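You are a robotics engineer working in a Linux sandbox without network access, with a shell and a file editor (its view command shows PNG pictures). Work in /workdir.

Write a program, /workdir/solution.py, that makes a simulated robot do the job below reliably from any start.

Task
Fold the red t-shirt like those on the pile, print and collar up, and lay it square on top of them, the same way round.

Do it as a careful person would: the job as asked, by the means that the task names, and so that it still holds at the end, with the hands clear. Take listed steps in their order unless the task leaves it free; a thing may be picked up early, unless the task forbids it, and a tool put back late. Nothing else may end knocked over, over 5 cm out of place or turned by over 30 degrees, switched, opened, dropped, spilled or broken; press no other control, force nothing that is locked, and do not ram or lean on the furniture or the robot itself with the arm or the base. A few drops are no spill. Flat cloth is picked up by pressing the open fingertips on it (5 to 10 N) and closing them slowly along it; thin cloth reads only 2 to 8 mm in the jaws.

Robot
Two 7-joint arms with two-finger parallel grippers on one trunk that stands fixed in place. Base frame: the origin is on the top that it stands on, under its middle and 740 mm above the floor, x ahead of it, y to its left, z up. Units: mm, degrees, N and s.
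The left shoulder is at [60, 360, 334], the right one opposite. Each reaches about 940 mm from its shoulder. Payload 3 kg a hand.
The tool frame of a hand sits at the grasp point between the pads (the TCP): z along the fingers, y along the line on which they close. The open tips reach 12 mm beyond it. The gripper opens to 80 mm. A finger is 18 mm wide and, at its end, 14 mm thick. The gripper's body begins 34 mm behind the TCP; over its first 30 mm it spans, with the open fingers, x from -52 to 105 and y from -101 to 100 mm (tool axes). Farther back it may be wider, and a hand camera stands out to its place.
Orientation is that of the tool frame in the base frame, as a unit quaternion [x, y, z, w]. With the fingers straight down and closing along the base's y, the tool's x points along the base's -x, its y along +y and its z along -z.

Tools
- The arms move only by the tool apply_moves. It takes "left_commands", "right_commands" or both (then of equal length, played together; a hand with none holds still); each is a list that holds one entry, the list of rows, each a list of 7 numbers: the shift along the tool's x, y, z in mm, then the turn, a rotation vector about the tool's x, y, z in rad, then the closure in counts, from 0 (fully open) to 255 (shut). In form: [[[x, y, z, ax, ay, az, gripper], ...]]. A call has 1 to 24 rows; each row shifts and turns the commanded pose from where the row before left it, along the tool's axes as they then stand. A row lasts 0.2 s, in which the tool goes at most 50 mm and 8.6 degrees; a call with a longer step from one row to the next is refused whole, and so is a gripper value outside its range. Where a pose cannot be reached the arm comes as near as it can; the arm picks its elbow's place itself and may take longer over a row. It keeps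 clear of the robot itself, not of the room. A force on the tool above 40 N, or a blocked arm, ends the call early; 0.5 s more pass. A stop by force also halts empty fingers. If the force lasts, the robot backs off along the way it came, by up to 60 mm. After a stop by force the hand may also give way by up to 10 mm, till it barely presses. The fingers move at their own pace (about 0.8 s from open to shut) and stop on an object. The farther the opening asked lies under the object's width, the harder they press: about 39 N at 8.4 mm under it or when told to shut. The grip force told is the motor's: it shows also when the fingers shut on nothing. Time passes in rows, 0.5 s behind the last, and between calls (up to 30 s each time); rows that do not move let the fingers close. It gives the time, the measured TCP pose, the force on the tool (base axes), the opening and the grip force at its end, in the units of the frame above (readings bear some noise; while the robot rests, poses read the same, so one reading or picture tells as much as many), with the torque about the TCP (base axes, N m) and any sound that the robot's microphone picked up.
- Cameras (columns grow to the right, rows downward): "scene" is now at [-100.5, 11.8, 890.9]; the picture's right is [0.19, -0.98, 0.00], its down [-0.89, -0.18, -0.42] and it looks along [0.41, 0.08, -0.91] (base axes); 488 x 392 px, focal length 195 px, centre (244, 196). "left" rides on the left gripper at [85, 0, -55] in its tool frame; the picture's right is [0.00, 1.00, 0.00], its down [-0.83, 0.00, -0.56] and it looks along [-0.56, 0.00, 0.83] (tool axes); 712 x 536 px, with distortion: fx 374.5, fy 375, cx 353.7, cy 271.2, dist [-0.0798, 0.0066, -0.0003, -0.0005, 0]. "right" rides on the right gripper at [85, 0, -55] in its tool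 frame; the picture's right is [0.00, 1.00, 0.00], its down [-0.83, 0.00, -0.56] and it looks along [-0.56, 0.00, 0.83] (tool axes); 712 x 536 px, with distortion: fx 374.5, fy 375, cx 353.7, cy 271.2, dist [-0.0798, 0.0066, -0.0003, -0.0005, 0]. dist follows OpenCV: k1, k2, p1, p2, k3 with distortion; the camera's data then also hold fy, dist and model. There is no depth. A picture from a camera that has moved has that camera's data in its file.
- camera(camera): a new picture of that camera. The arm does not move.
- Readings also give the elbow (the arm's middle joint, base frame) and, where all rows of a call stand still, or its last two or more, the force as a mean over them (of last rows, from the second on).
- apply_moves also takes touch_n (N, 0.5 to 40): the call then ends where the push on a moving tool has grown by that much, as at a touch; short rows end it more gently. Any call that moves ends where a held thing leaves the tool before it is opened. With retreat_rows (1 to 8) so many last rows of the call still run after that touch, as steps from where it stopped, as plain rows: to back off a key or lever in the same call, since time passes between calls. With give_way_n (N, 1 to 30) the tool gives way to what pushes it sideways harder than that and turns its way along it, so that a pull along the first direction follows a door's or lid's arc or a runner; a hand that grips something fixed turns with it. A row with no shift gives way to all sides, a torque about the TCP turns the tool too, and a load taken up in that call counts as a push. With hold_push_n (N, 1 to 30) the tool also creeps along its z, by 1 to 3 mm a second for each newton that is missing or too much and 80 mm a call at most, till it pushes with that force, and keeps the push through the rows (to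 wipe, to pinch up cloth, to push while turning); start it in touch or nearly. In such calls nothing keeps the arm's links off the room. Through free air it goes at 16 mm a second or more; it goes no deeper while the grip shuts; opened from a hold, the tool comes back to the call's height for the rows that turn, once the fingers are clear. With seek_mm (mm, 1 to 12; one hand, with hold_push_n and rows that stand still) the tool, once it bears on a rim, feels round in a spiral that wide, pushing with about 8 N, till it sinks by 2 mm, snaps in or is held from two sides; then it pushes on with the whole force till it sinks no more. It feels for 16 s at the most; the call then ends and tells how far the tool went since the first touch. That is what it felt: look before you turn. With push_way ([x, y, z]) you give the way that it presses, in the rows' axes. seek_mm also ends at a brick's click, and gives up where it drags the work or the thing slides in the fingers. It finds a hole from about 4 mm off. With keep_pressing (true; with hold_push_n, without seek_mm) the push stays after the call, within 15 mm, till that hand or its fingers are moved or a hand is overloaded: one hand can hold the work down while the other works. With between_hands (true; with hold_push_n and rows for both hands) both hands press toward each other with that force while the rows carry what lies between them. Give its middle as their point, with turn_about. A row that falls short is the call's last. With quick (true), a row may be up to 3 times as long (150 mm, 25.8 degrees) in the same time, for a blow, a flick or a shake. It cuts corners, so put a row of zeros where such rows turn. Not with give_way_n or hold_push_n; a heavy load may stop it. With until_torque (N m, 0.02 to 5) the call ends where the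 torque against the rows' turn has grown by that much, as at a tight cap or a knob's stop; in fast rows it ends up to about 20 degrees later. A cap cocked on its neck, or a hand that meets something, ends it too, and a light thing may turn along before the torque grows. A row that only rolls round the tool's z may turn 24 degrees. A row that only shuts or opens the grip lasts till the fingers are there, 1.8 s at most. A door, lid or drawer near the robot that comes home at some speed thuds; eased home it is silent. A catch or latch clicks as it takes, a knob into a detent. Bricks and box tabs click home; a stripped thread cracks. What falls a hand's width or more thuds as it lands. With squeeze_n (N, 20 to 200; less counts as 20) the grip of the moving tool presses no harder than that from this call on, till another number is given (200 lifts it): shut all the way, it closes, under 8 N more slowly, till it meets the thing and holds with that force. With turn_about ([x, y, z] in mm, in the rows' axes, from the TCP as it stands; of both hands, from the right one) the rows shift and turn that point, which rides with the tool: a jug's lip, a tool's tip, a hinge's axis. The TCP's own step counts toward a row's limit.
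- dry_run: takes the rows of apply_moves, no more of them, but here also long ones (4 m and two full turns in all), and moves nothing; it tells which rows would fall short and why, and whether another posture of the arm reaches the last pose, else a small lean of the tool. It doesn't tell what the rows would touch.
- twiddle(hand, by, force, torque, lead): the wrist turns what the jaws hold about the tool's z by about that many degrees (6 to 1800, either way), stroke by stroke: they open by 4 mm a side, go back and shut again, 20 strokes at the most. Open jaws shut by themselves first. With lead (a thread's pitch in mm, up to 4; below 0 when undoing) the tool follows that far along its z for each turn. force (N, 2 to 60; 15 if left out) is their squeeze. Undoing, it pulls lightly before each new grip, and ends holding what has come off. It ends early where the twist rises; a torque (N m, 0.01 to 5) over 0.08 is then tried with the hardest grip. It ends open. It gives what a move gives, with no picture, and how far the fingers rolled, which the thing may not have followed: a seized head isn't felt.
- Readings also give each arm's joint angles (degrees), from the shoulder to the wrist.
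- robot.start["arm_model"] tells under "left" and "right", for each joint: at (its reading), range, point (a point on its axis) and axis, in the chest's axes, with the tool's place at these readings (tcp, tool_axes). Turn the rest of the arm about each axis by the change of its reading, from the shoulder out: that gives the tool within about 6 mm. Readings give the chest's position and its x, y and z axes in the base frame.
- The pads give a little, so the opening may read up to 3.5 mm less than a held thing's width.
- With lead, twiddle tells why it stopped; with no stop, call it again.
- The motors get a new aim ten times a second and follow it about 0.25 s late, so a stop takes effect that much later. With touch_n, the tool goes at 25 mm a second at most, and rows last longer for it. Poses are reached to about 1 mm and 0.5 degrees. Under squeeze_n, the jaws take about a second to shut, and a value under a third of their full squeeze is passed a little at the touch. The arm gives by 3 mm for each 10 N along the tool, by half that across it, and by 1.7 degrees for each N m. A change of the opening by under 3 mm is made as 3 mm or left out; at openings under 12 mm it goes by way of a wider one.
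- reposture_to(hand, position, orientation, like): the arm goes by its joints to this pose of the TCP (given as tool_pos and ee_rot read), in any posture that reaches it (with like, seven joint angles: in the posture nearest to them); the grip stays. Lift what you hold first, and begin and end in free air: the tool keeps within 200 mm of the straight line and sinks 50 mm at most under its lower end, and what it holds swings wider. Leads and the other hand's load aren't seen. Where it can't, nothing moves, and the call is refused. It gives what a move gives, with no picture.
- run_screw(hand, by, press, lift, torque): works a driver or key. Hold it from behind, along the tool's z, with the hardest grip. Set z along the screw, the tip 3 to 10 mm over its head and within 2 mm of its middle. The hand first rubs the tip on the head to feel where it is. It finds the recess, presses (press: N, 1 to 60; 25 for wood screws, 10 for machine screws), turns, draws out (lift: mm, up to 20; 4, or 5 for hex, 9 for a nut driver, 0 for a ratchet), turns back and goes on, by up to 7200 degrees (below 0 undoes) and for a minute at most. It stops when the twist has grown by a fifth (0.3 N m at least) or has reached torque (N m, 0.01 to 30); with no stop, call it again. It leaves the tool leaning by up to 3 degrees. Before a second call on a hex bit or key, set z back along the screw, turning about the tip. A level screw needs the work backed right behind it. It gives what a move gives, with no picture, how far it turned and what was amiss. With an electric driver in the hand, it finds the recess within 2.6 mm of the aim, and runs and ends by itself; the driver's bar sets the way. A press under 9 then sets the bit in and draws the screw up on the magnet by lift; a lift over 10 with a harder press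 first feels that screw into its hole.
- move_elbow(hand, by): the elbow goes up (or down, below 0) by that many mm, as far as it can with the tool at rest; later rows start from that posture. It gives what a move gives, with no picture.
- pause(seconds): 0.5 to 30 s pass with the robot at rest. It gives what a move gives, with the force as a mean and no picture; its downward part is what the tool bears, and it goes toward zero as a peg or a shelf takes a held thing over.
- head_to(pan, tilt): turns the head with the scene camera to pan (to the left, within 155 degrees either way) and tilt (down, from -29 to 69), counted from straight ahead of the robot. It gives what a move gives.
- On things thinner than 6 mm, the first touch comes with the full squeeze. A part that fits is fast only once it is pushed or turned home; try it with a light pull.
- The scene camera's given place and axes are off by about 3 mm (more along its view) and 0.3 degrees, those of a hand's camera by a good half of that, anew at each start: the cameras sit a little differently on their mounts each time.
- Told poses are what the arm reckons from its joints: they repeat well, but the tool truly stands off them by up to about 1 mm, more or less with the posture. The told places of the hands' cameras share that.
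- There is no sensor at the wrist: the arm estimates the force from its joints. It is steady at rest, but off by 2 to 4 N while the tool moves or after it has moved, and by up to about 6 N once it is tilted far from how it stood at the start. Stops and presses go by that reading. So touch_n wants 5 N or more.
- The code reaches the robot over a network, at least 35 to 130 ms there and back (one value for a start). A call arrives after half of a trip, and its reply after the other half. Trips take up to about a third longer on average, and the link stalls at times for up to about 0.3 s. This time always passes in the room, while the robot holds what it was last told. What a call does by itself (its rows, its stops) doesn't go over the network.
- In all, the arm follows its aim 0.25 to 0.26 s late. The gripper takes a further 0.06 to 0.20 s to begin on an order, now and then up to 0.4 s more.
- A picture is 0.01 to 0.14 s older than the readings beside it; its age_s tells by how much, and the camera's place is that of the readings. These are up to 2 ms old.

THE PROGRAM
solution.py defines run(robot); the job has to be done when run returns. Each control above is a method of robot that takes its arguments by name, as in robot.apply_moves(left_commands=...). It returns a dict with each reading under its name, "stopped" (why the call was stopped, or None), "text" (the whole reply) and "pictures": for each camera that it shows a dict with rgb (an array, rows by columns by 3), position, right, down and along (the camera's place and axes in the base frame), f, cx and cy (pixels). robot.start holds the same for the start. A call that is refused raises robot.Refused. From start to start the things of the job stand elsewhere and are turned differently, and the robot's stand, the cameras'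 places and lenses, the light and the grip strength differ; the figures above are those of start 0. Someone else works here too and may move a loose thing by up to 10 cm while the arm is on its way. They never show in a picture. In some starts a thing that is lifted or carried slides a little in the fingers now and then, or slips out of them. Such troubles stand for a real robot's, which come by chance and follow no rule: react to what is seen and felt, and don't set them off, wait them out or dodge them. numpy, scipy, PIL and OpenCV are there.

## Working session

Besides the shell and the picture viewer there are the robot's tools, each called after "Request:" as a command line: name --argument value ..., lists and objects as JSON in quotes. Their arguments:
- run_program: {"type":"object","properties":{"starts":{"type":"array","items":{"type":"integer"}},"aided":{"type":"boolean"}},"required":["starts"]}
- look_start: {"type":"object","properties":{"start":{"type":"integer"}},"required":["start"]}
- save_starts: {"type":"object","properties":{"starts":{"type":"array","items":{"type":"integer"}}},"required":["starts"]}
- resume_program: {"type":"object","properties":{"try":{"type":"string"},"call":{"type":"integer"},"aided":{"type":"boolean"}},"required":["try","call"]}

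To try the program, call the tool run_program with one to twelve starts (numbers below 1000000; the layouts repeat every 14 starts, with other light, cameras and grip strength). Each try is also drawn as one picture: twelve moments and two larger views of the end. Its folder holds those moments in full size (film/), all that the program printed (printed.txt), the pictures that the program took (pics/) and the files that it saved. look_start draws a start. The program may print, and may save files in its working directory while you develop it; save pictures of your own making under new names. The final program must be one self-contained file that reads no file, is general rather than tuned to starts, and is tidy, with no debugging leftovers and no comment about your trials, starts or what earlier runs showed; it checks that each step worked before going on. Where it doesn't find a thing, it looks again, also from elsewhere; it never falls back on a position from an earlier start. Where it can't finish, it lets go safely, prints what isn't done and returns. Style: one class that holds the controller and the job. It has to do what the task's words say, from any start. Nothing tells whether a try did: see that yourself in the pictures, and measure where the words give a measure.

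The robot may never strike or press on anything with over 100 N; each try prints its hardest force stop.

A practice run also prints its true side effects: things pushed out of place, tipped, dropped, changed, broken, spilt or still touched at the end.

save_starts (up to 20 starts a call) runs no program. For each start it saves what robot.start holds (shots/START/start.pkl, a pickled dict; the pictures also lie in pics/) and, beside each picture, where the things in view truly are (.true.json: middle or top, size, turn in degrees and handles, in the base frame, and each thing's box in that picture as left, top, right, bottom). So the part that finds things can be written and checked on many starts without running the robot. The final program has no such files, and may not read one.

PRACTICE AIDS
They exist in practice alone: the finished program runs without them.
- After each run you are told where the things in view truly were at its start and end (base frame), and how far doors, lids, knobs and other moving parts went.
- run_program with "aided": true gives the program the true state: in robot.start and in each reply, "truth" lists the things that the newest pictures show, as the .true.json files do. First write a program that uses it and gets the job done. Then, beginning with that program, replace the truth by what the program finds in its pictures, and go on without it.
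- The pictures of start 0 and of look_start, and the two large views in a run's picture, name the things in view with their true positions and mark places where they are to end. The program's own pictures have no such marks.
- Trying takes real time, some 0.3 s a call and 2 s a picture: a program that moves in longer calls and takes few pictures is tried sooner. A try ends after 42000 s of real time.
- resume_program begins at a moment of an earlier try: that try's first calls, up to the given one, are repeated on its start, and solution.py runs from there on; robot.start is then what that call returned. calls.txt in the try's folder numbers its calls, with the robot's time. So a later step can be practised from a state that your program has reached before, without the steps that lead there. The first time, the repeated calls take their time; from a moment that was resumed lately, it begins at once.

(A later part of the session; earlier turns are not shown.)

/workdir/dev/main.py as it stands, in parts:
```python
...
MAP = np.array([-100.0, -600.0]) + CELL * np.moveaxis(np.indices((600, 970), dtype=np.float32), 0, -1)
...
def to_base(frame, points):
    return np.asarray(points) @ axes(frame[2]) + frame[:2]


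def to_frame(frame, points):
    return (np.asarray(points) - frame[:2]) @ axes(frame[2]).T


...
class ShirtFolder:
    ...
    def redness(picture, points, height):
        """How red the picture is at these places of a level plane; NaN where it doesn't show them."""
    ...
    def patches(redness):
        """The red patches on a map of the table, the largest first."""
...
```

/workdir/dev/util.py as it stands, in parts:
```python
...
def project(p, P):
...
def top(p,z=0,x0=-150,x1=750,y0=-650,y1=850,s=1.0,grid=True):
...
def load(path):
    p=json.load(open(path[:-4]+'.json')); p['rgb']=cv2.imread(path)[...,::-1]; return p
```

View /tmp/v.png

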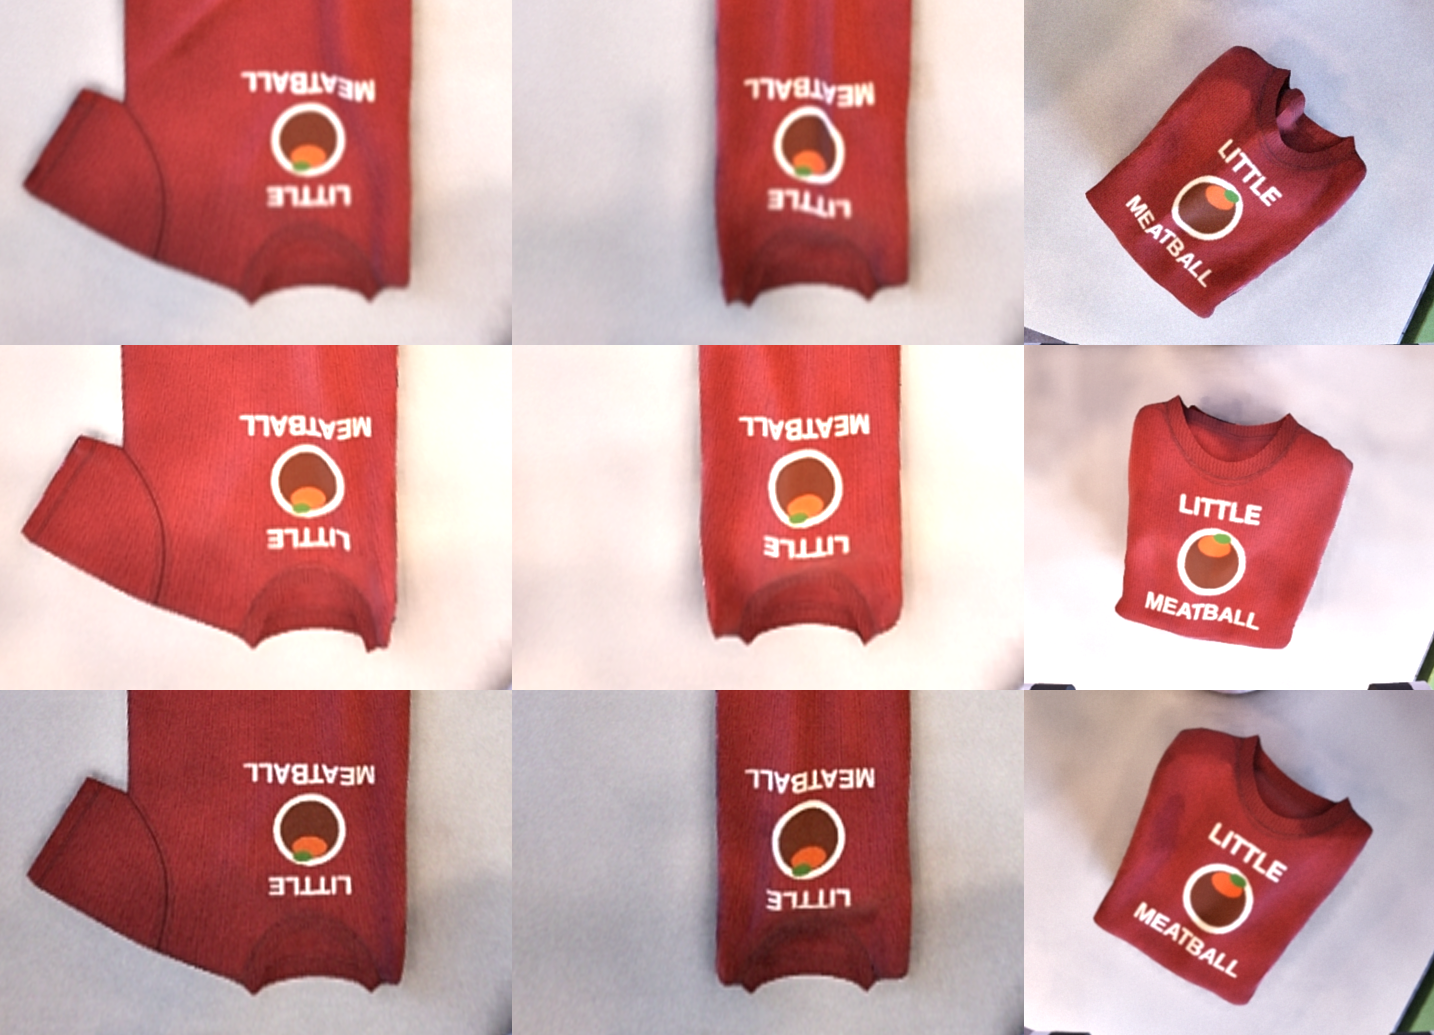

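```bash
cd /workdir && cat dev/edges.py
```

```text
import sys,glob; sys.path.insert(0,'dev')
from util import *
from main import *
PILES=[(288.5,529,-14),(304,461,-13),(403,420,24),(315,447,8),(292,472,32),(324,521,-8),(371,461,-3),(376,391,-26),(337,457,-8),(364,357,9),(327,459,-29),(438,259,-3),(367,382,33),(383,417,-3)]
A=[]
for d in [d for a in sys.argv[1:] for d in sorted(glob.glob(f'runs/{a}_*'),key=lambda d:int(d.split('start')[1]))]:
    n=int(d.split('start')[1]); fr=np.array(PILES[n%14],float)
    p=dict(load(sorted(glob.glob(d+'/pics/*left.png'))[-1]),camera='left')
    pa=min(ShirtFolder.patches(ShirtFolder.redness(p,MAP,76)),key=lambda q:np.linalg.norm(q['centre']-fr[:2]))
    a,c=to_frame(fr,pa['outline']).T
    f=(a>55)&(a<95)
    pr=dict(load(sorted(glob.glob(d+'/pics/*right.png'))[-1]),camera='right')
    q=ShirtFolder.patches(ShirtFolder.redness(pr,MAP,8))[0]; o=q['outline']; x0=o[:,0].min()
    w=[np.ptp(o[abs(o[:,0]-x0-k)<10,1]) for k in (50,237,410)]
    v=[c.max(),c.min(),c[f].max(),c[f].min(),a.min(),a.max(),np.ptp(c),np.ptp(a),*w]; A.append(v)
    print(f'{n:6d} L{n%14:<2d} L/R {v[0]:.0f} {v[1]:.0f} fold {v[2]:.0f} {v[3]:.0f} along {v[4]:.0f} {v[5]:.0f} size {v[6]:.0f}x{v[7]:.0f} strip',*np.round(w).astype(int))
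A=np.array(A); np.set_printoptions(precision=1,suppress=True,linewidth=200); print(A.mean(0)); print(A.std(0))
```

Request:
run_program --starts '[2808,2809,5600,5601,5603,5605,5606,5608,5609,5610,5611,5612]'

```text
start 2808: the program ran to its end; ended at 160 s after 83 calls; force stops 0; side effects: none; picture: runs/046_start2808/film.png
truly, at the start (base frame, mm): red t-shirt middle [289.0, -25.0, 2.0], its own corners (two of the hem, then the upper outer ends) [[523.0, -188.0, 2.0], [518.0, 145.0, 2.0], [170.0, 225.0, 3.0], [178.0, -279.0, 3.0]], the middle of its top edge [86.0, -28.0, 2.0], 100% lying open; folded red t-shirt middle [337.0, 457.0, 52.0], turned 82.0 degrees; folded red t-shirt middle [335.0, 469.0, 31.0], turned 83.0 degrees; folded red t-shirt middle [329.0, 466.0, 10.0], turned 80.0 degrees
truly, at the end (base frame, mm): red t-shirt middle [342.0, 453.0, 78.0], its own corners (two of the hem, then the upper outer ends) [[253.0, 422.0, 74.0], [274.0, 480.0, 78.0], [279.0, 419.0, 89.0], [322.0, 460.0, 84.0]], the middle of its top edge [238.0, 477.0, 64.0], 29% lying open; folded red t-shirt middle [337.0, 457.0, 52.0], turned 82.0 degrees; folded red t-shirt middle [335.0, 469.0, 31.0], turned 83.0 degrees; folded red t-shirt middle [329.0, 466.0, 10.0], turned 80.0 degrees
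Done: the folded shirt lies 10 mm and 1 degrees off the pile, with 19 mm overhang.

start 2809: the program ran to its end; ended at 148 s after 79 calls; force stops 0; side effects: none; picture: runs/046_start2809/film.png
truly, at the start (base frame, mm): red t-shirt middle [276.0, -40.0, 2.0], its own corners (two of the hem, then the upper outer ends) [[548.0, -128.0, 2.0], [446.0, 189.0, 2.0], [92.0, 166.0, 2.0], [244.0, -315.0, 3.0]], the middle of its top edge [83.0, -102.0, 2.0], 100% lying open; folded red t-shirt middle [364.0, 357.0, 52.0], turned 99.0 degrees; folded red t-shirt middle [358.0, 358.0, 31.0], turned 100.0 degrees; folded red t-shirt middle [353.0, 351.0, 10.0], turned 97.0 degrees
truly, at the end (base frame, mm): red t-shirt middle [373.0, 362.0, 78.0], its own corners (two of the hem, then the upper outer ends) [[292.0, 314.0, 83.0], [292.0, 371.0, 66.0], [304.0, 332.0, 82.0], [329.0, 363.0, 82.0]], the middle of its top edge [265.0, 345.0, 64.0], 28% lying open; folded red t-shirt middle [364.0, 357.0, 52.0], turned 99.0 degrees; folded red t-shirt middle [358.0, 358.0, 31.0], turned 100.0 degrees; folded red t-shirt middle [353.0, 351.0, 10.0], turned 97.0 degrees
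Done: the folded shirt lies 8 mm and 2 degrees off the pile, with 13 mm overhang.

start 5600: the program ran to its end; ended at 152 s after 84 calls; force stops 0; side effects: none; picture: runs/046_start5600/film.png
truly, at the start (base frame, mm): red t-shirt middle [326.0, 57.0, 2.0], its own corners (two of the hem, then the upper outer ends) [[576.0, -80.0, 2.0], [536.0, 250.0, 2.0], [182.0, 294.0, 3.0], [242.0, -207.0, 3.0]], the middle of its top edge [125.0, 33.0, 2.0], 100% lying open; folded red t-shirt middle [288.0, 529.0, 52.0], turned 76.0 degrees; folded red t-shirt middle [281.0, 536.0, 10.0], turned 74.0 degrees
truly, at the end (base frame, mm): red t-shirt middle [307.0, 527.0, 76.0], its own corners (two of the hem, then the upper outer ends) [[222.0, 540.0, 68.0], [233.0, 551.0, 80.0], [249.0, 482.0, 80.0], [261.0, 541.0, 80.0]], the middle of its top edge [203.0, 569.0, 64.0], 27% lying open; folded red t-shirt middle [289.0, 529.0, 52.0], turned 76.0 degrees; folded red t-shirt middle [288.0, 542.0, 31.0], turned 77.0 degrees; folded red t-shirt middle [281.0, 536.0, 10.0], turned 74.0 degrees
Done: the folded shirt lies 15 mm and 2 degrees off the pile, with 15 mm overhang.

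start 5601: the program ran to its end; ended at 149 s after 83 calls; force stops 0; side effects: none; picture: runs/046_start5601/film.png
truly, at the start (base frame, mm): red t-shirt middle [312.0, -3.0, 2.0], its own corners (two of the hem, then the upper outer ends) [[565.0, -135.0, 2.0], [518.0, 194.0, 2.0], [163.0, 231.0, 2.0], [234.0, -269.0, 3.0]], the middle of its top edge [111.0, -31.0, 2.0], 100% lying open; folded red t-shirt middle [304.0, 461.0, 52.0], turned 77.0 degrees; folded red t-shirt middle [303.0, 475.0, 31.0], turned 78.0 degrees; folded red t-shirt middle [297.0, 468.0, 10.0], turned 75.0 degrees
truly, at the end (base frame, mm): red t-shirt middle [314.0, 455.0, 75.0], its own corners (two of the hem, then the upper outer ends) [[220.0, 450.0, 70.0], [234.0, 483.0, 70.0], [256.0, 419.0, 77.0], [264.0, 493.0, 85.0]], the middle of its top edge [206.0, 490.0, 64.0], 28% lying open; folded red t-shirt middle [304.0, 461.0, 52.0], turned 77.0 degrees; folded red t-shirt middle [303.0, 475.0, 31.0], turned 78.0 degrees; folded red t-shirt middle [297.0, 468.0, 10.0], turned 75.0 degrees
Done: the folded shirt lies 9 mm and 0 degrees off the pile, with 16 mm overhang.

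start 5603: the program ran to its end; ended at 144 s after 83 calls; force stops 0; side effects: none; picture: runs/046_start5603/film.png
truly, at the start (base frame, mm): red t-shirt middle [312.0, -2.0, 2.0], its own corners (two of the hem, then the upper outer ends) [[548.0, -162.0, 2.0], [538.0, 171.0, 2.0], [190.0, 247.0, 3.0], [205.0, -258.0, 3.0]], the middle of its top edge [109.0, -8.0, 2.0], 100% lying open; folded red t-shirt middle [315.0, 447.0, 52.0], turned 98.0 degrees; folded red t-shirt middle [309.0, 448.0, 31.0], turned 99.0 degrees
truly, at the end (base frame, mm): red t-shirt middle [328.0, 447.0, 76.0], its own corners (two of the hem, then the upper outer ends) [[240.0, 409.0, 74.0], [237.0, 451.0, 74.0], [288.0, 426.0, 85.0], [291.0, 408.0, 87.0]], the middle of its top edge [214.0, 441.0, 64.0], 27% lying open; folded red t-shirt middle [315.0, 447.0, 52.0], turned 98.0 degrees; folded red t-shirt middle [309.0, 448.0, 31.0], turned 99.0 degrees; folded red t-shirt middle [304.0, 441.0, 10.0], turned 97.0 degrees
Done: the folded shirt lies 7 mm and 3 degrees off the pile, with 8 mm overhang.

start 5605: the program ran to its end; ended at 148 s after 83 calls; force stops 0; side effects: none; picture: runs/046_start5605/film.png
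truly, at the start (base frame, mm): red t-shirt middle [286.0, 2.0, 2.0], its own corners (two of the hem, then the upper outer ends) [[533.0, -141.0, 2.0], [500.0, 191.0, 2.0], [147.0, 242.0, 3.0], [196.0, -260.0, 3.0]], the middle of its top edge [84.0, -17.0, 2.0], 100% lying open; folded red t-shirt middle [324.0, 521.0, 52.0], turned 82.0 degrees; folded red t-shirt middle [321.0, 533.0, 31.0], turned 83.0 degrees; folded red t-shirt middle [315.0, 530.0, 10.0], turned 81.0 degrees
truly, at the end (base frame, mm): red t-shirt middle [337.0, 524.0, 78.0], its own corners (two of the hem, then the upper outer ends) [[245.0, 523.0, 70.0], [257.0, 547.0, 78.0], [285.0, 478.0, 89.0], [291.0, 563.0, 87.0]], the middle of its top edge [232.0, 550.0, 64.0], 26% lying open; folded red t-shirt middle [324.0, 521.0, 52.0], turned 82.0 degrees; folded red t-shirt middle [321.0, 533.0, 31.0], turned 83.0 degrees; folded red t-shirt middle [315.0, 530.0, 10.0], turned 81.0 degrees
Done: the folded shirt lies 14 mm and 3 degrees off the pile, with 11 mm overhang.

start 5606: the program ran to its end; ended at 145 s after 83 calls; force stops 0; side effects: none; picture: runs/046_start5606/film.png
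truly, at the start (base frame, mm): red t-shirt middle [314.0, 23.0, 2.0], its own corners (two of the hem, then the upper outer ends) [[549.0, -139.0, 2.0], [542.0, 194.0, 2.0], [194.0, 273.0, 3.0], [205.0, -232.0, 3.0]], the middle of its top edge [111.0, 19.0, 2.0], 100% lying open; folded red t-shirt middle [371.0, 461.0, 52.0], turned 87.0 degrees; folded red t-shirt middle [367.0, 469.0, 31.0], turned 88.0 degrees; folded red t-shirt middle [362.0, 465.0, 10.0], turned 86.0 degrees
truly, at the end (base frame, mm): red t-shirt middle [376.0, 447.0, 77.0], its own corners (two of the hem, then the upper outer ends) [[297.0, 362.0, 42.0], [320.0, 475.0, 68.0], [313.0, 465.0, 70.0], [267.0, 376.0, 54.0]], the middle of its top edge [256.0, 475.0, 66.0], 31% lying open; folded red t-shirt middle [371.0, 461.0, 52.0], turned 87.0 degrees; folded red t-shirt middle [367.0, 469.0, 31.0], turned 88.0 degrees; folded red t-shirt middle [362.0, 465.0, 10.0], turned 86.0 degrees
Not done: lay it square on the pile. Reason: the print doesn't show smooth on top.

start 5608: the program ran to its end; ended at 151 s after 83 calls; force stops 0; side effects: none; picture: runs/046_start5608/film.png
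truly, at the start (base frame, mm): red t-shirt middle [289.0, -25.0, 2.0], its own corners (two of the hem, then the upper outer ends) [[523.0, -188.0, 2.0], [518.0, 145.0, 2.0], [170.0, 225.0, 3.0], [178.0, -279.0, 3.0]], the middle of its top edge [86.0, -28.0, 2.0], 100% lying open; folded red t-shirt middle [337.0, 457.0, 52.0], turned 82.0 degrees; folded red t-shirt middle [335.0, 469.0, 31.0], turned 83.0 degrees
truly, at the end (base frame, mm): red t-shirt middle [347.0, 452.0, 77.0], its own corners (two of the hem, then the upper outer ends) [[238.0, 418.0, 67.0], [268.0, 483.0, 71.0], [300.0, 397.0, 85.0], [314.0, 462.0, 76.0]], the middle of its top edge [238.0, 470.0, 64.0], 26% lying open; folded red t-shirt middle [337.0, 457.0, 52.0], turned 82.0 degrees; folded red t-shirt middle [335.0, 469.0, 31.0], turned 83.0 degrees; folded red t-shirt middle [329.0, 466.0, 10.0], turned 80.0 degrees
Done: the folded shirt lies 7 mm and 2 degrees off the pile, with 7 mm overhang.

start 5609: the program ran to its end; ended at 158 s after 90 calls; force stops 0; side effects: none; picture: runs/046_start5609/film.png
truly, at the start (base frame, mm): red t-shirt middle [276.0, -40.0, 2.0], its own corners (two of the hem, then the upper outer ends) [[547.0, -128.0, 2.0], [446.0, 189.0, 2.0], [92.0, 166.0, 2.0], [244.0, -315.0, 3.0]], the middle of its top edge [83.0, -102.0, 2.0], 100% lying open; folded red t-shirt middle [364.0, 357.0, 52.0], turned 99.0 degrees; folded red t-shirt middle [358.0, 358.0, 31.0], turned 100.0 degrees; folded red t-shirt middle [353.0, 351.0, 10.0], turned 97.0 degrees
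truly, at the end (base frame, mm): red t-shirt middle [373.0, 359.0, 77.0], its own corners (two of the hem, then the upper outer ends) [[284.0, 300.0, 64.0], [276.0, 382.0, 68.0], [347.0, 288.0, 96.0], [346.0, 367.0, 74.0]], the middle of its top edge [262.0, 343.0, 64.0], 27% lying open; folded red t-shirt middle [364.0, 357.0, 52.0], turned 99.0 degrees; folded red t-shirt middle [358.0, 358.0, 31.0], turned 100.0 degrees; folded red t-shirt middle [353.0, 351.0, 10.0], turned 97.0 degrees
Done: the folded shirt lies 9 mm and 0 degrees off the pile, with 10 mm overhang.

start 5610: the program ran to its end; ended at 144 s after 83 calls; force stops 0; side effects: none; picture: runs/046_start5610/film.png
truly, at the start (base frame, mm): red t-shirt middle [288.0, -27.0, 2.0], its own corners (two of the hem, then the upper outer ends) [[558.0, -118.0, 2.0], [461.0, 200.0, 2.0], [105.0, 181.0, 3.0], [253.0, -302.0, 3.0]], the middle of its top edge [94.0, -86.0, 2.0], 100% lying open; folded red t-shirt middle [327.0, 459.0, 52.0], turned 61.0 degrees; folded red t-shirt middle [329.0, 463.0, 31.0], turned 62.0 degrees; folded red t-shirt middle [322.0, 460.0, 10.0], turned 59.0 degrees
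truly, at the end (base frame, mm): red t-shirt middle [334.0, 452.0, 75.0], its own corners (two of the hem, then the upper outer ends) [[248.0, 484.0, 77.0], [266.0, 502.0, 75.0], [268.0, 438.0, 81.0], [280.0, 494.0, 83.0]], the middle of its top edge [241.0, 512.0, 64.0], 29% lying open; folded red t-shirt middle [327.0, 459.0, 52.0], turned 61.0 degrees; folded red t-shirt middle [329.0, 463.0, 31.0], turned 62.0 degrees; folded red t-shirt middle [322.0, 460.0, 10.0], turned 59.0 degrees
Done: the folded shirt lies 6 mm and 1 degrees off the pile, with 13 mm overhang.

start 5611: the program ran to its end; ended at 136 s after 79 calls; force stops 0; side effects: none; picture: runs/046_start5611/film.png
truly, at the start (base frame, mm): red t-shirt middle [322.0, -65.0, 2.0], its own corners (two of the hem, then the upper outer ends) [[576.0, -194.0, 2.0], [525.0, 135.0, 2.0], [170.0, 167.0, 3.0], [248.0, -332.0, 3.0]], the middle of its top edge [122.0, -96.0, 2.0], 100% lying open; folded red t-shirt middle [438.0, 259.0, 52.0], turned 87.0 degrees; folded red t-shirt middle [435.0, 268.0, 31.0], turned 88.0 degrees; folded red t-shirt middle [430.0, 264.0, 10.0], turned 86.0 degrees
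truly, at the end (base frame, mm): red t-shirt middle [436.0, 242.0, 80.0], its own corners (two of the hem, then the upper outer ends) [[389.0, 174.0, 64.0], [361.0, 282.0, 77.0], [377.0, 241.0, 91.0], [346.0, 219.0, 64.0]], the middle of its top edge [332.0, 258.0, 64.0], 29% lying open; folded red t-shirt middle [438.0, 259.0, 52.0], turned 87.0 degrees; folded red t-shirt middle [435.0, 268.0, 31.0], turned 88.0 degrees; folded red t-shirt middle [430.0, 264.0, 10.0], turned 86.0 degrees
Not done: lay it square on the pile. Reason: the shirt lies 6 mm and 0 degrees off the pile, with 43 mm overhang.

start 5612: the program ran to its end; ended at 143 s after 79 calls; force stops 0; side effects: none; picture: runs/046_start5612/film.png
truly, at the start (base frame, mm): red t-shirt middle [280.0, -14.0, 2.0], its own corners (two of the hem, then the upper outer ends) [[549.0, -108.0, 2.0], [455.0, 212.0, 2.0], [98.0, 196.0, 2.0], [242.0, -288.0, 3.0]], the middle of its top edge [86.0, -71.0, 2.0], 100% lying open; folded red t-shirt middle [367.0, 382.0, 52.0], turned 123.0 degrees; folded red t-shirt middle [361.0, 390.0, 31.0], turned 124.0 degrees; folded red t-shirt middle [360.0, 382.0, 10.0], turned 121.0 degrees
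truly, at the end (base frame, mm): red t-shirt middle [370.0, 393.0, 75.0], its own corners (two of the hem, then the upper outer ends) [[308.0, 323.0, 67.0], [292.0, 368.0, 72.0], [341.0, 321.0, 80.0], [305.0, 372.0, 78.0]], the middle of its top edge [269.0, 347.0, 64.0], 28% lying open; folded red t-shirt middle [367.0, 382.0, 52.0], turned 123.0 degrees; folded red t-shirt middle [361.0, 390.0, 31.0], turned 124.0 degrees; folded red t-shirt middle [360.0, 382.0, 10.0], turned 121.0 degrees
Done: the folded shirt lies 20 mm and 4 degrees off the pile, with 20 mm overhang.
```

```bash
cd /workdir && python3 dev/ev.py 046; python3 dev/edges.py 046
```

```text
  2808 L8  L/R 102 -111 fold 87 -90 along -116 114 size 213x230 strip 171 174 176
  2809 L9  L/R 104 -91 fold 90 -88 along -113 119 size 195x232 strip 176 177 183
  5600 L0  L/R 93 -90 fold 86 -83 along -105 125 size 183x230 strip 177 172 171
  5601 L1  L/R 92 -109 fold 87 -88 along -115 118 size 200x233 strip 171 170 171
  5603 L3  L/R 90 -95 fold 82 -87 along -114 117 size 185x231 strip 166 168 178
  5605 L5  L/R 101 -96 fold 91 -79 along -112 115 size 196x227 strip 171 172 174
  5606 L6  L/R 100 -128 fold 90 -85 along -118 117 size 227x235 strip 170 171 171
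  5608 L8  L/R 88 -97 fold 81 -83 along -116 114 size 185x230 strip 164 166 177
  5609 L9  L/R 93 -95 fold 88 -82 along -120 113 size 187x232 strip 168 168 171
  5610 L10 L/R 90 -106 fold 85 -91 along -114 116 size 196x230 strip 172 172 170
  5611 L11 L/R 91 -134 fold 86 -87 along -125 103 size 225x228 strip 170 176 171
  5612 L12 L/R 112 -93 fold 97 -76 along -112 115 size 206x227 strip 170 170 170
[  96.3 -103.7   87.5  -84.9 -114.9  115.5  200.   230.4  170.4  171.4  173.5]
[ 7.2 13.8  4.1  4.2  4.6  4.9 14.6  2.3  3.5  3.1  4. ]
```

View /tmp/e.png

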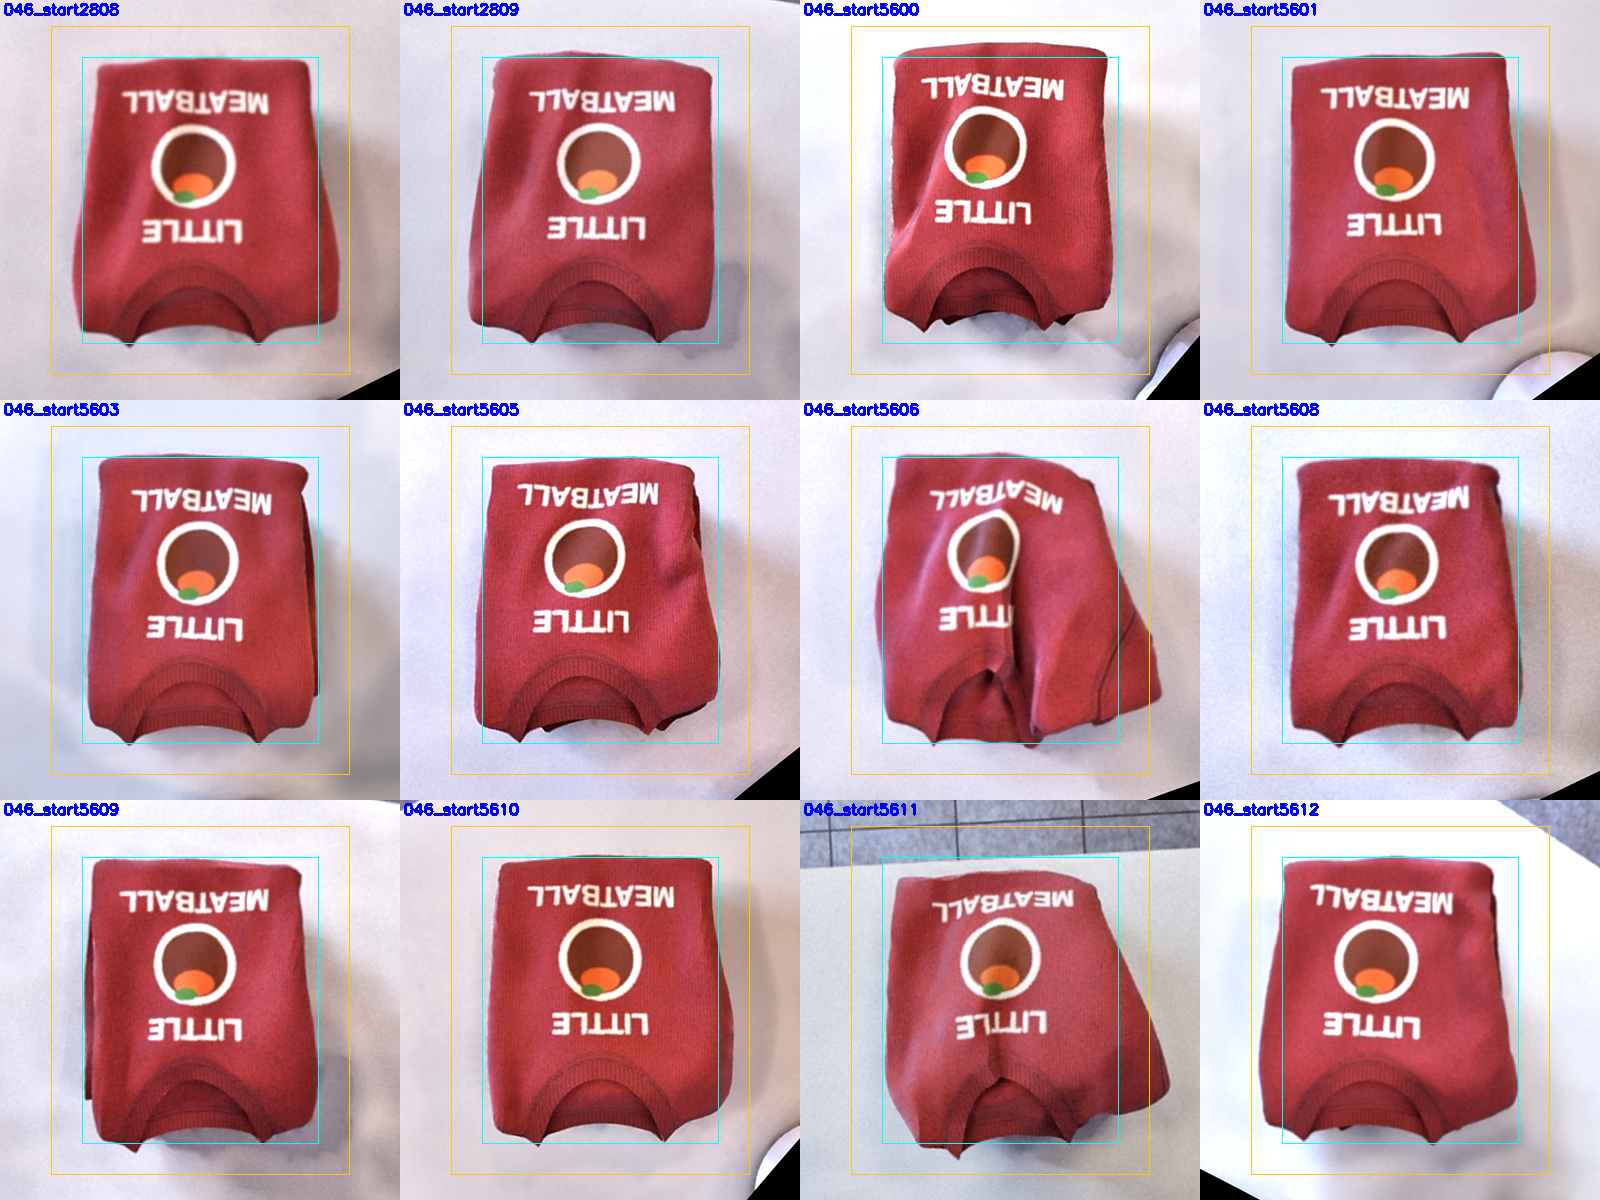

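```bash
cd /workdir && sed -n 60,104p runs/046_start5606/calls.txt | cut -c1-200; ls runs/046_start5606/film runs/046_start5611/film; ls dev; ls runs | cut -d_ -f1 | sort | uniq -c | tr '\n' ' '
```

```text
60 102.2 s camera
61 104.5 s apply_moves
62 105.4 s apply_moves
63 108.4 s apply_moves
64 111.9 s apply_moves
65 112.0 s camera
66 118.3 s apply_moves
67 119.1 s apply_moves
68 124.6 s apply_moves
69 126.6 s apply_moves
70 127.9 s apply_moves
71 130.2 s apply_moves
72 131.1 s apply_moves
73 134.3 s apply_moves
74 135.5 s apply_moves
75 136.9 s apply_moves
76 137.8 s apply_moves
77 138.8 s apply_moves
78 140.0 s apply_moves
79 141.4 s apply_moves
80 142.3 s apply_moves
81 143.5 s apply_moves
82 145.1 s apply_moves
83 145.2 s camera
runs/046_start5606/film:
00_0s.png
01_13s.png
02_28s.png
03_39s.png
04_44s.png
05_61s.png
06_66s.png
07_85s.png
08_99s.png
09_112s.png
10_125s.png
11_145s.png

runs/046_start5611/film:
00_0s.png
01_6s.png
02_22s.png
03_31s.png
04_41s.png
05_53s.png
06_72s.png
07_87s.png
08_96s.png
09_106s.png
10_124s.png
11_136s.png
base.py
clear.py
e1.py
e2.py
e3.py
ed.py
edges.py
ev.py
fault.py
final.py
final_027.py
final_038.py
final_045.py
hang.py
hooks.py
kin.py
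main.py
main_020.py
main_037.py
mkvar.py
mock.py
mont.py
reg.py
strip.py
sum.sh
sv.py
t_clear.py
t_post.py
util.py
var.py
x.sh
y.py
      1 002       1 003       1 004       1 005       1 006       1 007       1 008       1 009       1 010       1 011       1 012       2 013       2 014       1 015       1 016       2 017      12 018       1 019      12 020       1 021      12 022       1 023      12 024      12 026      12 027       1 028       1 029       1 030       1 031       1 032       1 033       1 034       1 035      12 036       9 037      12 038       1 039       1 040       1 041      12 042       1 043       1 044      12 045      12 046 
```

```bash
cd /workdir && cat > /tmp/v.py <<'E'
import sys,glob; sys.path.insert(0,'dev')
from util import *
rows=[]
for n in sys.argv[1:]:
    d=sorted(glob.glob(f'runs/*_start{n}'))[-1]
    fs=sorted(glob.glob(d+'/pics/*right.png'))[-2:]
    ims=[top(load(fs[0]),8,110,600,-220,180,1.4,False),top(load(fs[1]),8,110,600,-220,60,1.4,False)]
    H=ims[0].shape[0]
    p=load(sorted(glob.glob(d+'/pics/*scene.png'))[-1]); u,v=project(p,[410,-80,150]).astype(int)
    ims.append(cv2.resize(np.ascontiguousarray(p['rgb'][v-45:v+45,u-45:u+45,::-1]),(H,H),interpolation=cv2.INTER_CUBIC))
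    l=cv2.imread(sorted(glob.glob(d+'/pics/*left.png'))[-1])[20:375,150:560]
    ims.append(l[:H])
    rows.append(np.hstack(ims))
cv2.imwrite('/tmp/v.png',np.clip(np.vstack(rows)*1.25,0,255).astype(np.uint8))
E
python3 /tmp/v.py 5606 5611 5608
```

```text
(no output)
```

View /tmp/v.png

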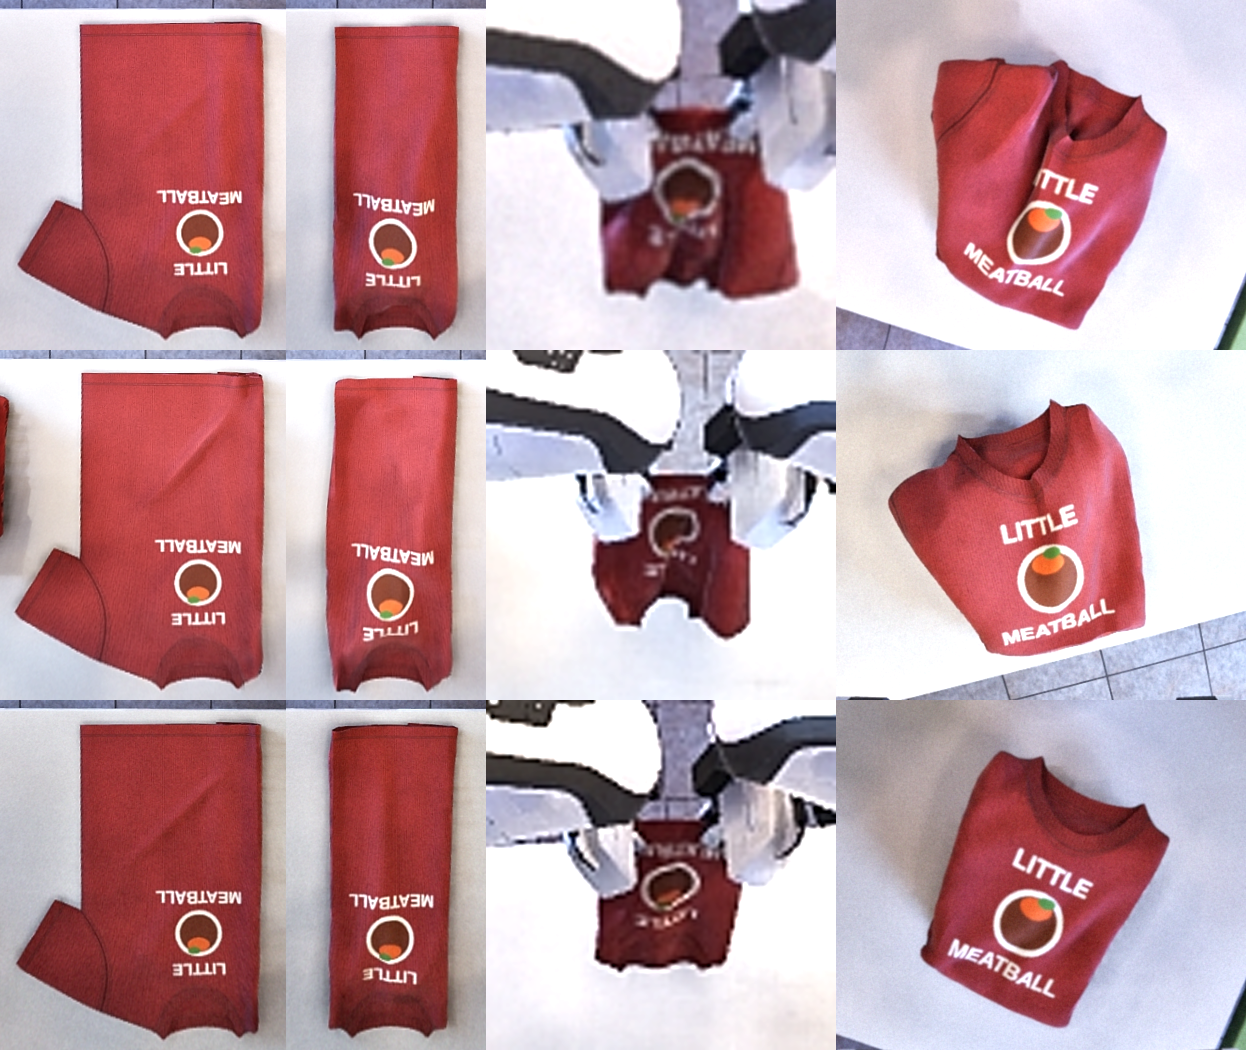

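```bash
cd /workdir && cat dev/hang.py; cat dev/final.py; cat dev/ed.py; cat dev/mkvar.py; cat dev/var.py | head -80; cat dev/hooks.py; cat dev/x.sh; diff dev/main.py solution.py; diff dev/final_027.py dev/final_038.py | grep -n -i -E "grip|splay|MARGIN" | head -30
```

```text
import sys,glob,re,ast,os; sys.path.insert(0,'dev')
from util import *
from main import *
PILES=[(288,529,-14),(304,461,-13),(403,420,24),(315,447,8),(292,472,32),(324,521,-8),(371,461,-3),(376,391,-26),(337,457,-8),(364,357,9),(327,459,-29),(438,259,-3),(367,382,33),(383,417,-3)]
N27={280:(8.6,-1.5),281:(-20,-12.5),282:(5.3,1.9),283:(17.8,-.2),284:(13.9,2),285:(-4.5,-1.9),286:(8.9,1.5),287:(1,-2.8),288:(-4.3,-.3),291:(-4.4,-3.6),292:(5.2,2.4),293:(-9.2,-4.5)}
R=[]
for d in sorted(glob.glob('runs/02[467]_*')):
    n=int(d.split('start')[1]); fr=np.array(PILES[n%14],float)
    if n in N27: neck,mid=N27[n]
    else:
        T=[ast.literal_eval(l[l.index('{'):]) for l in open(d+'/printed.txt') if l.startswith('   truth')]
        t=[t for t in T if t['name']=='red t-shirt'][-1]; neck=to_frame(fr,t['neck'][:2])[1]; mid=to_frame(fr,t['centre'][:2])[1]
    pr=dict(load(sorted(glob.glob(d+'/pics/*right.png'))[-1]),camera='right')
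    pa=ShirtFolder.patches(ShirtFolder.redness(pr,MAP,8))[0]
    o=pa['outline']; b=(o[:,0]>o[:,0].min()+45)&(o[:,0]<o[:,0].max()-45); c=pa['centre'][1]
    sl,of=np.mean([np.polyfit(o[e,0],o[e,1],1) for e in (b&(o[:,1]>c),b&(o[:,1]<c))],0)
    x=o[:,0].min()+237+40; f=np.array([x,of+sl*x,np.degrees(sl)])
    ps=[dict(load(q),camera='scene') for q in sorted(glob.glob(d+'/pics/*scene.png'))[-2:]]
    R.append((neck,mid,d,f,ps))
R.sort(key=lambda r:r[0])
if __name__=='__main__':
    ims=[]
    for neck,mid,d,f,ps in R:
        r,c=np.indices((240,210)); ac=(105-c)*1.2; z=260-r*1.25
        P=np.dstack([to_base(f,np.dstack([np.full(ac.shape,-25.),ac])),z])
        uv=project(ps[1],P).astype(np.float32)
        im=cv2.remap(np.ascontiguousarray(ps[1]['rgb'][...,::-1]),uv[...,0],uv[...,1],cv2.INTER_CUBIC)
        cv2.line(im,(105,0),(105,240),(0,255,0),1)
        cv2.putText(im,f"{d[-3:]} neck{neck:.0f} mid{mid:.0f}",(3,14),0,.5,(255,0,0),2); ims.append(im)
    cv2.imwrite('/tmp/h.png',np.vstack([np.hstack(ims[i:i+9]) for i in range(0,36,9)]))
import re
s=open('/workdir/dev/main.py').read()
s=s.replace('''
    def trace(self, part):
        pass

    def note(self, **values):
        pass
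''','')
s=''.join(l for l in s.splitlines(True) if not re.match(r'\s*self\.(note|trace)\(',l))
assert 'trace' not in s and 'note(' not in s
open('/workdir/solution.py','w').write(s)
class Ed:
    def __init__(s,f='dev/main.py'): s.f=f; s.s=open(f).read()
    def block(s,a,b,new):
        i=s.s.index(a); j=s.s.index(b,i+1); s.s=s.s[:i]+new+s.s[j:]
    def rep(s,a,b):
        assert s.s.count(a)==1,(s.s.count(a),a); s.s=s.s.replace(a,b)
    def save(s): open(s.f,'w').write(s.s)
import pickle,numpy as np
def mk(V,extra=''):
    keys={n:np.round(pickle.load(open(f'/workdir/shots/{n}/start.pkl','rb'))['pictures']['scene']['position'],1).tolist() for n in V}
    assert len({tuple(k) for k in keys.values()})==len(V)
    open('/workdir/dev/var.py','w').write(f'''
_K={keys}
_V={V}
_run=run
def run(robot):
    n=min(_K,key=lambda n:np.linalg.norm(np.array(_K[n])-robot.start['pictures']['scene']['position'])); globals().update(_V[n]); print('  NOTE variant',n,_V[n])
    _run(robot)
'''+extra)
    open('/workdir/solution.py','w').write(''.join(open(f'/workdir/dev/{f}.py').read() for f in('main','hooks','var')))

_K={0: [-100.5, 11.8, 890.9], 1: [-99.4, 0.2, 890.8], 6: [-101.2, 9.7, 890.0], 7: [-98.9, -8.3, 891.9], 2: [-104.6, -15.2, 888.4], 3: [-100.7, 4.9, 889.9], 5: [-102.4, 6.8, 888.7], 8: [-102.6, 8.1, 888.7], 9: [-102.2, -8.0, 889.0]}
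_V={0: {'FAULT': ('pinch', 1, 1, None)}, 1: {'FAULT': ('pinch', 2, 1, None)}, 6: {'FAULT': ('pinch', 3, 1, None)}, 7: {'FAULT': ('pinch', 3, 0.6, None)}, 2: {'FAULT': ('pile', 2, (-50, 60), 10)}, 3: {'FAULT': ('pile', 2, (35, -20), -5)}, 5: {'FAULT': ('pile', 2, (0, -80), 0)}, 8: {'FAULT': ('shirt', 1, (20, -50), 0)}, 9: {'FAULT': ('shirt', 4, (30, 30), 0)}}
_run=run
def run(robot):
    n=min(_K,key=lambda n:np.linalg.norm(np.array(_K[n])-robot.start['pictures']['scene']['position'])); globals().update(_V[n]); print('  NOTE variant',n,_V[n])
    _run(robot)

_travel=ShirtFolder.travel
_count={}
def travel(s,*stops,**o):
    who=_sys._getframe(1).f_code.co_name
    _count[who]=_count.get(who,0)+1
    if (who,_count[who])==FAULT[:2]:
        way=s.plan(stops,o.get('step',45),o.get('least_rows',1))
        if FAULT[2]<1: _travel(s,*way[:max(1,int(len(way)*FAULT[2]))],step=50)
        else: _travel(s,*stops,**o)
        if FAULT[3]:
            h=FAULT[3]; _travel(s,s.poses([h]),gap=40); _travel(s,s.shifted(s.poses([h]),15*UP),least_rows=3); _travel(s,s.poses([h]),gap=0)
        s.picture('scene')
        raise RuntimeError('injected')
    _travel(s,*stops,**o)
ShirtFolder.travel=travel
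def _falsify(frame,patch,d,turn):
    patch['mask']=np.roll(patch['mask'],np.round(np.array(d)/CELL).astype(int),(0,1)); patch['centre']=patch['centre']+d
    return frame+[*d,turn]
_mp=ShirtFolder.measure_pile
def measure_pile(s):
    _mp(s); _count['pile']=_count.get('pile',0)+1
    if FAULT[:2]==('pile',_count['pile']): s.pile=_falsify(s.pile,s.pile_patch,*FAULT[2:])
ShirtFolder.measure_pile=measure_pile
_ls=ShirtFolder.locate_shirt
def locate_shirt(s):
    _ls(s); _count['shirt']=_count.get('shirt',0)+1
    if FAULT[:2]==('shirt',_count['shirt']): s.shirt=_falsify(s.shirt,s.shirt_patch,*FAULT[2:])
ShirtFolder.locate_shirt=locate_shirt


import time as _time, pickle as _pickle, sys as _sys
np.set_printoptions(precision=1, suppress=True, linewidth=250)
_t0=_time.time()
def _trace(s,part):
    l=s.state
    f=_sys._getframe(2)
    while f.f_code.co_name=='travel': f=f.f_back
    who=f.f_code.co_name+':'+str(f.f_lineno)
    out=[]
    for h in part[-1]:
        p,R=s.pose(h); e=p-part[-1][h][0]; a=np.degrees((R.inv()*part[-1][h][1]).magnitude())
        out.append(f"{h[0]}: {p.round().astype(int).tolist()}"+(f" OFF{e.round().astype(int).tolist()},{a:.0f}" if np.linalg.norm(e)>3.5 or a>2 else '')+f" F{np.round(l[h+'_ft_force']).astype(int).tolist()} g{l[h+'_finger_gap']} j{np.round(l[h+'_joint angles']).astype(int).tolist()} ex{l[h+'_elbow'][0]:.0f} |")
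    print(f"[{l['time']:.1f} {_time.time()-_t0:.0f}s] {who} n{len(part)}",*[o.replace(', ',',') for o in out],l['stopped'] or '')
    if l['stopped'] or 'sound' in l['text']: print('TEXT',' / '.join(x for x in l['text'].splitlines() if not x.startswith(('left','right','chest'))))
ShirtFolder.trace=_trace
def _note(s,**v): print('  NOTE',*[f"{k}={np.round(x,2) if not isinstance(x,(str,dict,type(None))) else x}" for k,x in v.items()])
ShirtFolder.note=_note
def _picture(s,camera):
    r=s.robot.camera(camera=camera)
    t=r.get('truth') or []
    if isinstance(t,dict): t=t['things']
    seen=set()
    for x in t:
        if x['name'] in seen: continue
        seen.add(x['name'])
        if 'shirt' in x['name']: print('   truth',camera,str({k:(np.round(x[k]).astype(int).tolist() if k not in('name','lies_open') else x[k]) for k in x if k not in('box','size','tilt','foot_top_z')}).replace(', ',','))
    return dict(r['pictures'][camera],camera=camera)
ShirtFolder.picture=_picture
def _dump(s):
    import gzip
    _pickle.dump({k:v for k,v in vars(s).items() if k not in('robot','state')},gzip.open(f"state_{s.state['time']:.0f}.pkl",'wb'))
_next=ShirtFolder.next_step
def _next2(s): _dump(s); _next(s)
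ShirtFolder.next_step=_next2
def run(robot):
    try: ShirtFolder(robot).run()
    finally: print(' '*2600)
cat dev/main.py dev/hooks.py > solution.py; cat >> solution.py <<E
def run(robot):
    s=ShirtFolder(robot); s.gap={h:40 for h in HANDS}
    try: $1
    except RuntimeError as e: pass
E
172d171
<         self.trace(way[:24])
192d190
<         self.trace([self.poses()])
340d337
<         self.note(astray=[(cloth & (to_patch > m) & (to_patch < 100) & (to_other > 50)).sum() * CELL ** 2 for m in (5, 10, 15, 20)])
362d358
<         self.note(score=float(score), design=design)
447d442
<             self.note(misfits=misfits)
460d454
<         self.note(shirt=self.shirt)
471d464
<         self.note(widths=np.polyval(edges[0] - edges[1], [-420, -220, -20]), middle=np.polyval([slope, offset], [-420, -220, -20]))
509d501
<         self.note(pile=self.pile, size=self.pile_size, top=top, at=self.pile_design_at)
642d633
<         self.note(off=to_frame(self.pile, design[:2]) - self.pile_design_at, yaw=design[2] - self.pile[2], lo=to_frame(self.pile, patch["outline"]).min(0), hi=to_frame(self.pile, patch["outline"]).max(0))
693,698d683
< 
<     def trace(self, part):
<         pass
< 
<     def note(self, **values):
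<         pass
```

```bash
cd /workdir && cat > dev/hang2.py <<'E'
import sys,glob,re,ast,os; sys.path.insert(0,'dev')
from util import *
from main import *
PILES=[(288.5,529,-14),(304,461,-13),(403,420,24),(315,447,8),(292,472,32),(324,521,-8),(371,461,-3),(376,391,-26),(337,457,-8),(364,357,9),(327,459,-29),(438,259,-3),(367,382,33),(383,417,-3)]
R=[]
for d in [d for a in sys.argv[1:] for d in sorted(glob.glob(f'runs/{a}_*'))]:
    n=int(d.split('start')[1]); fr=np.array(PILES[n%14],float)
    p=dict(load(sorted(glob.glob(d+'/pics/*left.png'))[-1]),camera='left')
    pa=min(ShirtFolder.patches(ShirtFolder.redness(p,MAP,76)),key=lambda q:np.linalg.norm(q['centre']-fr[:2]))
    a,cc=to_frame(fr,pa['outline']).T
    pr=dict(load(sorted(glob.glob(d+'/pics/*right.png'))[-1]),camera='right')
    pa=ShirtFolder.patches(ShirtFolder.redness(pr,MAP,8))[0]
    o=pa['outline']; b=(o[:,0]>o[:,0].min()+45)&(o[:,0]<o[:,0].max()-45); c=pa['centre'][1]
    sl,of=np.mean([np.polyfit(o[e,0],o[e,1],1) for e in (b&(o[:,1]>c),b&(o[:,1]<c))],0)
    x=o[:,0].min()+237+40; f=np.array([x,of+sl*x,np.degrees(sl)])
    R.append((cc.max(),cc.min(),d,f,load(sorted(glob.glob(d+'/pics/*scene.png'))[-1]),pr))
R.sort(key=lambda r:r[1]-r[0])
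ims=[];st=[]
for l,rr,d,f,ps,pr in R:
    r,c=np.indices((175,150)); ac=(75-c)*1.7; z=270-r*1.7
    P=np.dstack([to_base(f,np.dstack([np.full(ac.shape,-25.),ac])),z])
    uv=project(ps,P).astype(np.float32)
    im=cv2.remap(np.ascontiguousarray(ps['rgb'][...,::-1]),uv[...,0],uv[...,1],cv2.INTER_CUBIC)
    im=(255*(im/255)**.7).astype(np.uint8)
    t=f"{d[6:8]}:{d.split('start')[1]} {l:.0f} {rr:.0f}"
    cv2.putText(im,t,(1,170),0,.42,(255,0,0),1); ims.append(im)
    r,c=np.indices((175,150)); P=np.dstack([to_base(f,np.dstack([-45-r*1.45,(75-c)*1.45])),np.full(r.shape,8.)])
    uv=project(pr,P).astype(np.float32)
    im=cv2.remap(np.ascontiguousarray(pr['rgb'][...,::-1]),uv[...,0],uv[...,1],cv2.INTER_AREA)
    im=np.clip(im*(190/np.percentile(im[30:120,40:110,2],50)),0,255).astype(np.uint8)
    cv2.putText(im,t,(1,170),0,.42,(255,0,0),1); st.append(im)
for L,n in((ims,'h'),(st,'s')):
    while len(L)%10: L.append(L[0]*0)
    cv2.imwrite(f'/tmp/{n}.png',np.vstack([np.hstack(L[i:i+10]) for i in range(0,len(L),10)]))
E
python3 dev/hang2.py 027 038 042 045 046; grep -n -E "^(GRIP|CARRY|SIDE_M|BEND|LAY)" dev/final_027.py dev/final_038.py dev/main_020.py
```

```text
dev/final_027.py:36:SIDE_MARGIN = {-1: (-2, -1), 1: (-7, -7)}   # pinches beyond the pile's width, at shoulder and hem
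dev/final_027.py:37:BEND = 15                                   # length of cloth that goes into the last bend
dev/final_027.py:38:GRIP_ACROSS = 35                            # side by side, the hands are this far from the middle
dev/final_027.py:39:GRIP_SPLAY = 23                             # and lean apart by so many degrees as they pinch,
dev/final_027.py:40:CARRY_SPLAY = 27                            # and by so many as they carry
dev/final_027.py:41:LAY_END = (-11, 2)                          # where they let go, from the middle of the pile's edge
dev/final_027.py:42:LAY_TURN = 1.2                              # degrees by which the cloth lands askew of the hands
dev/final_038.py:36:SIDE_MARGIN = {-1: (-2, -1), 1: (-7, -7)}   # pinches beyond the pile's width, at shoulder and hem
dev/final_038.py:37:BEND = 15                                   # length of cloth that goes into the last bend
dev/final_038.py:38:GRIP_ACROSS = 35                            # side by side, the hands are this far from the middle
dev/final_038.py:39:GRIP_SPLAY = 23                             # and lean apart by so many degrees as they pinch,
dev/final_038.py:40:CARRY_SPLAY = 27                            # and by so many as they carry
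dev/final_038.py:41:LAY_END = (-11, 2)                          # where they let go, from the middle of the pile's edge
dev/final_038.py:42:LAY_TURN = 1.2                              # degrees by which the cloth lands askew of the hands
dev/main_020.py:36:GRIP_ACROSS = 48        # side by side, the fingertips are this far from the middle
```

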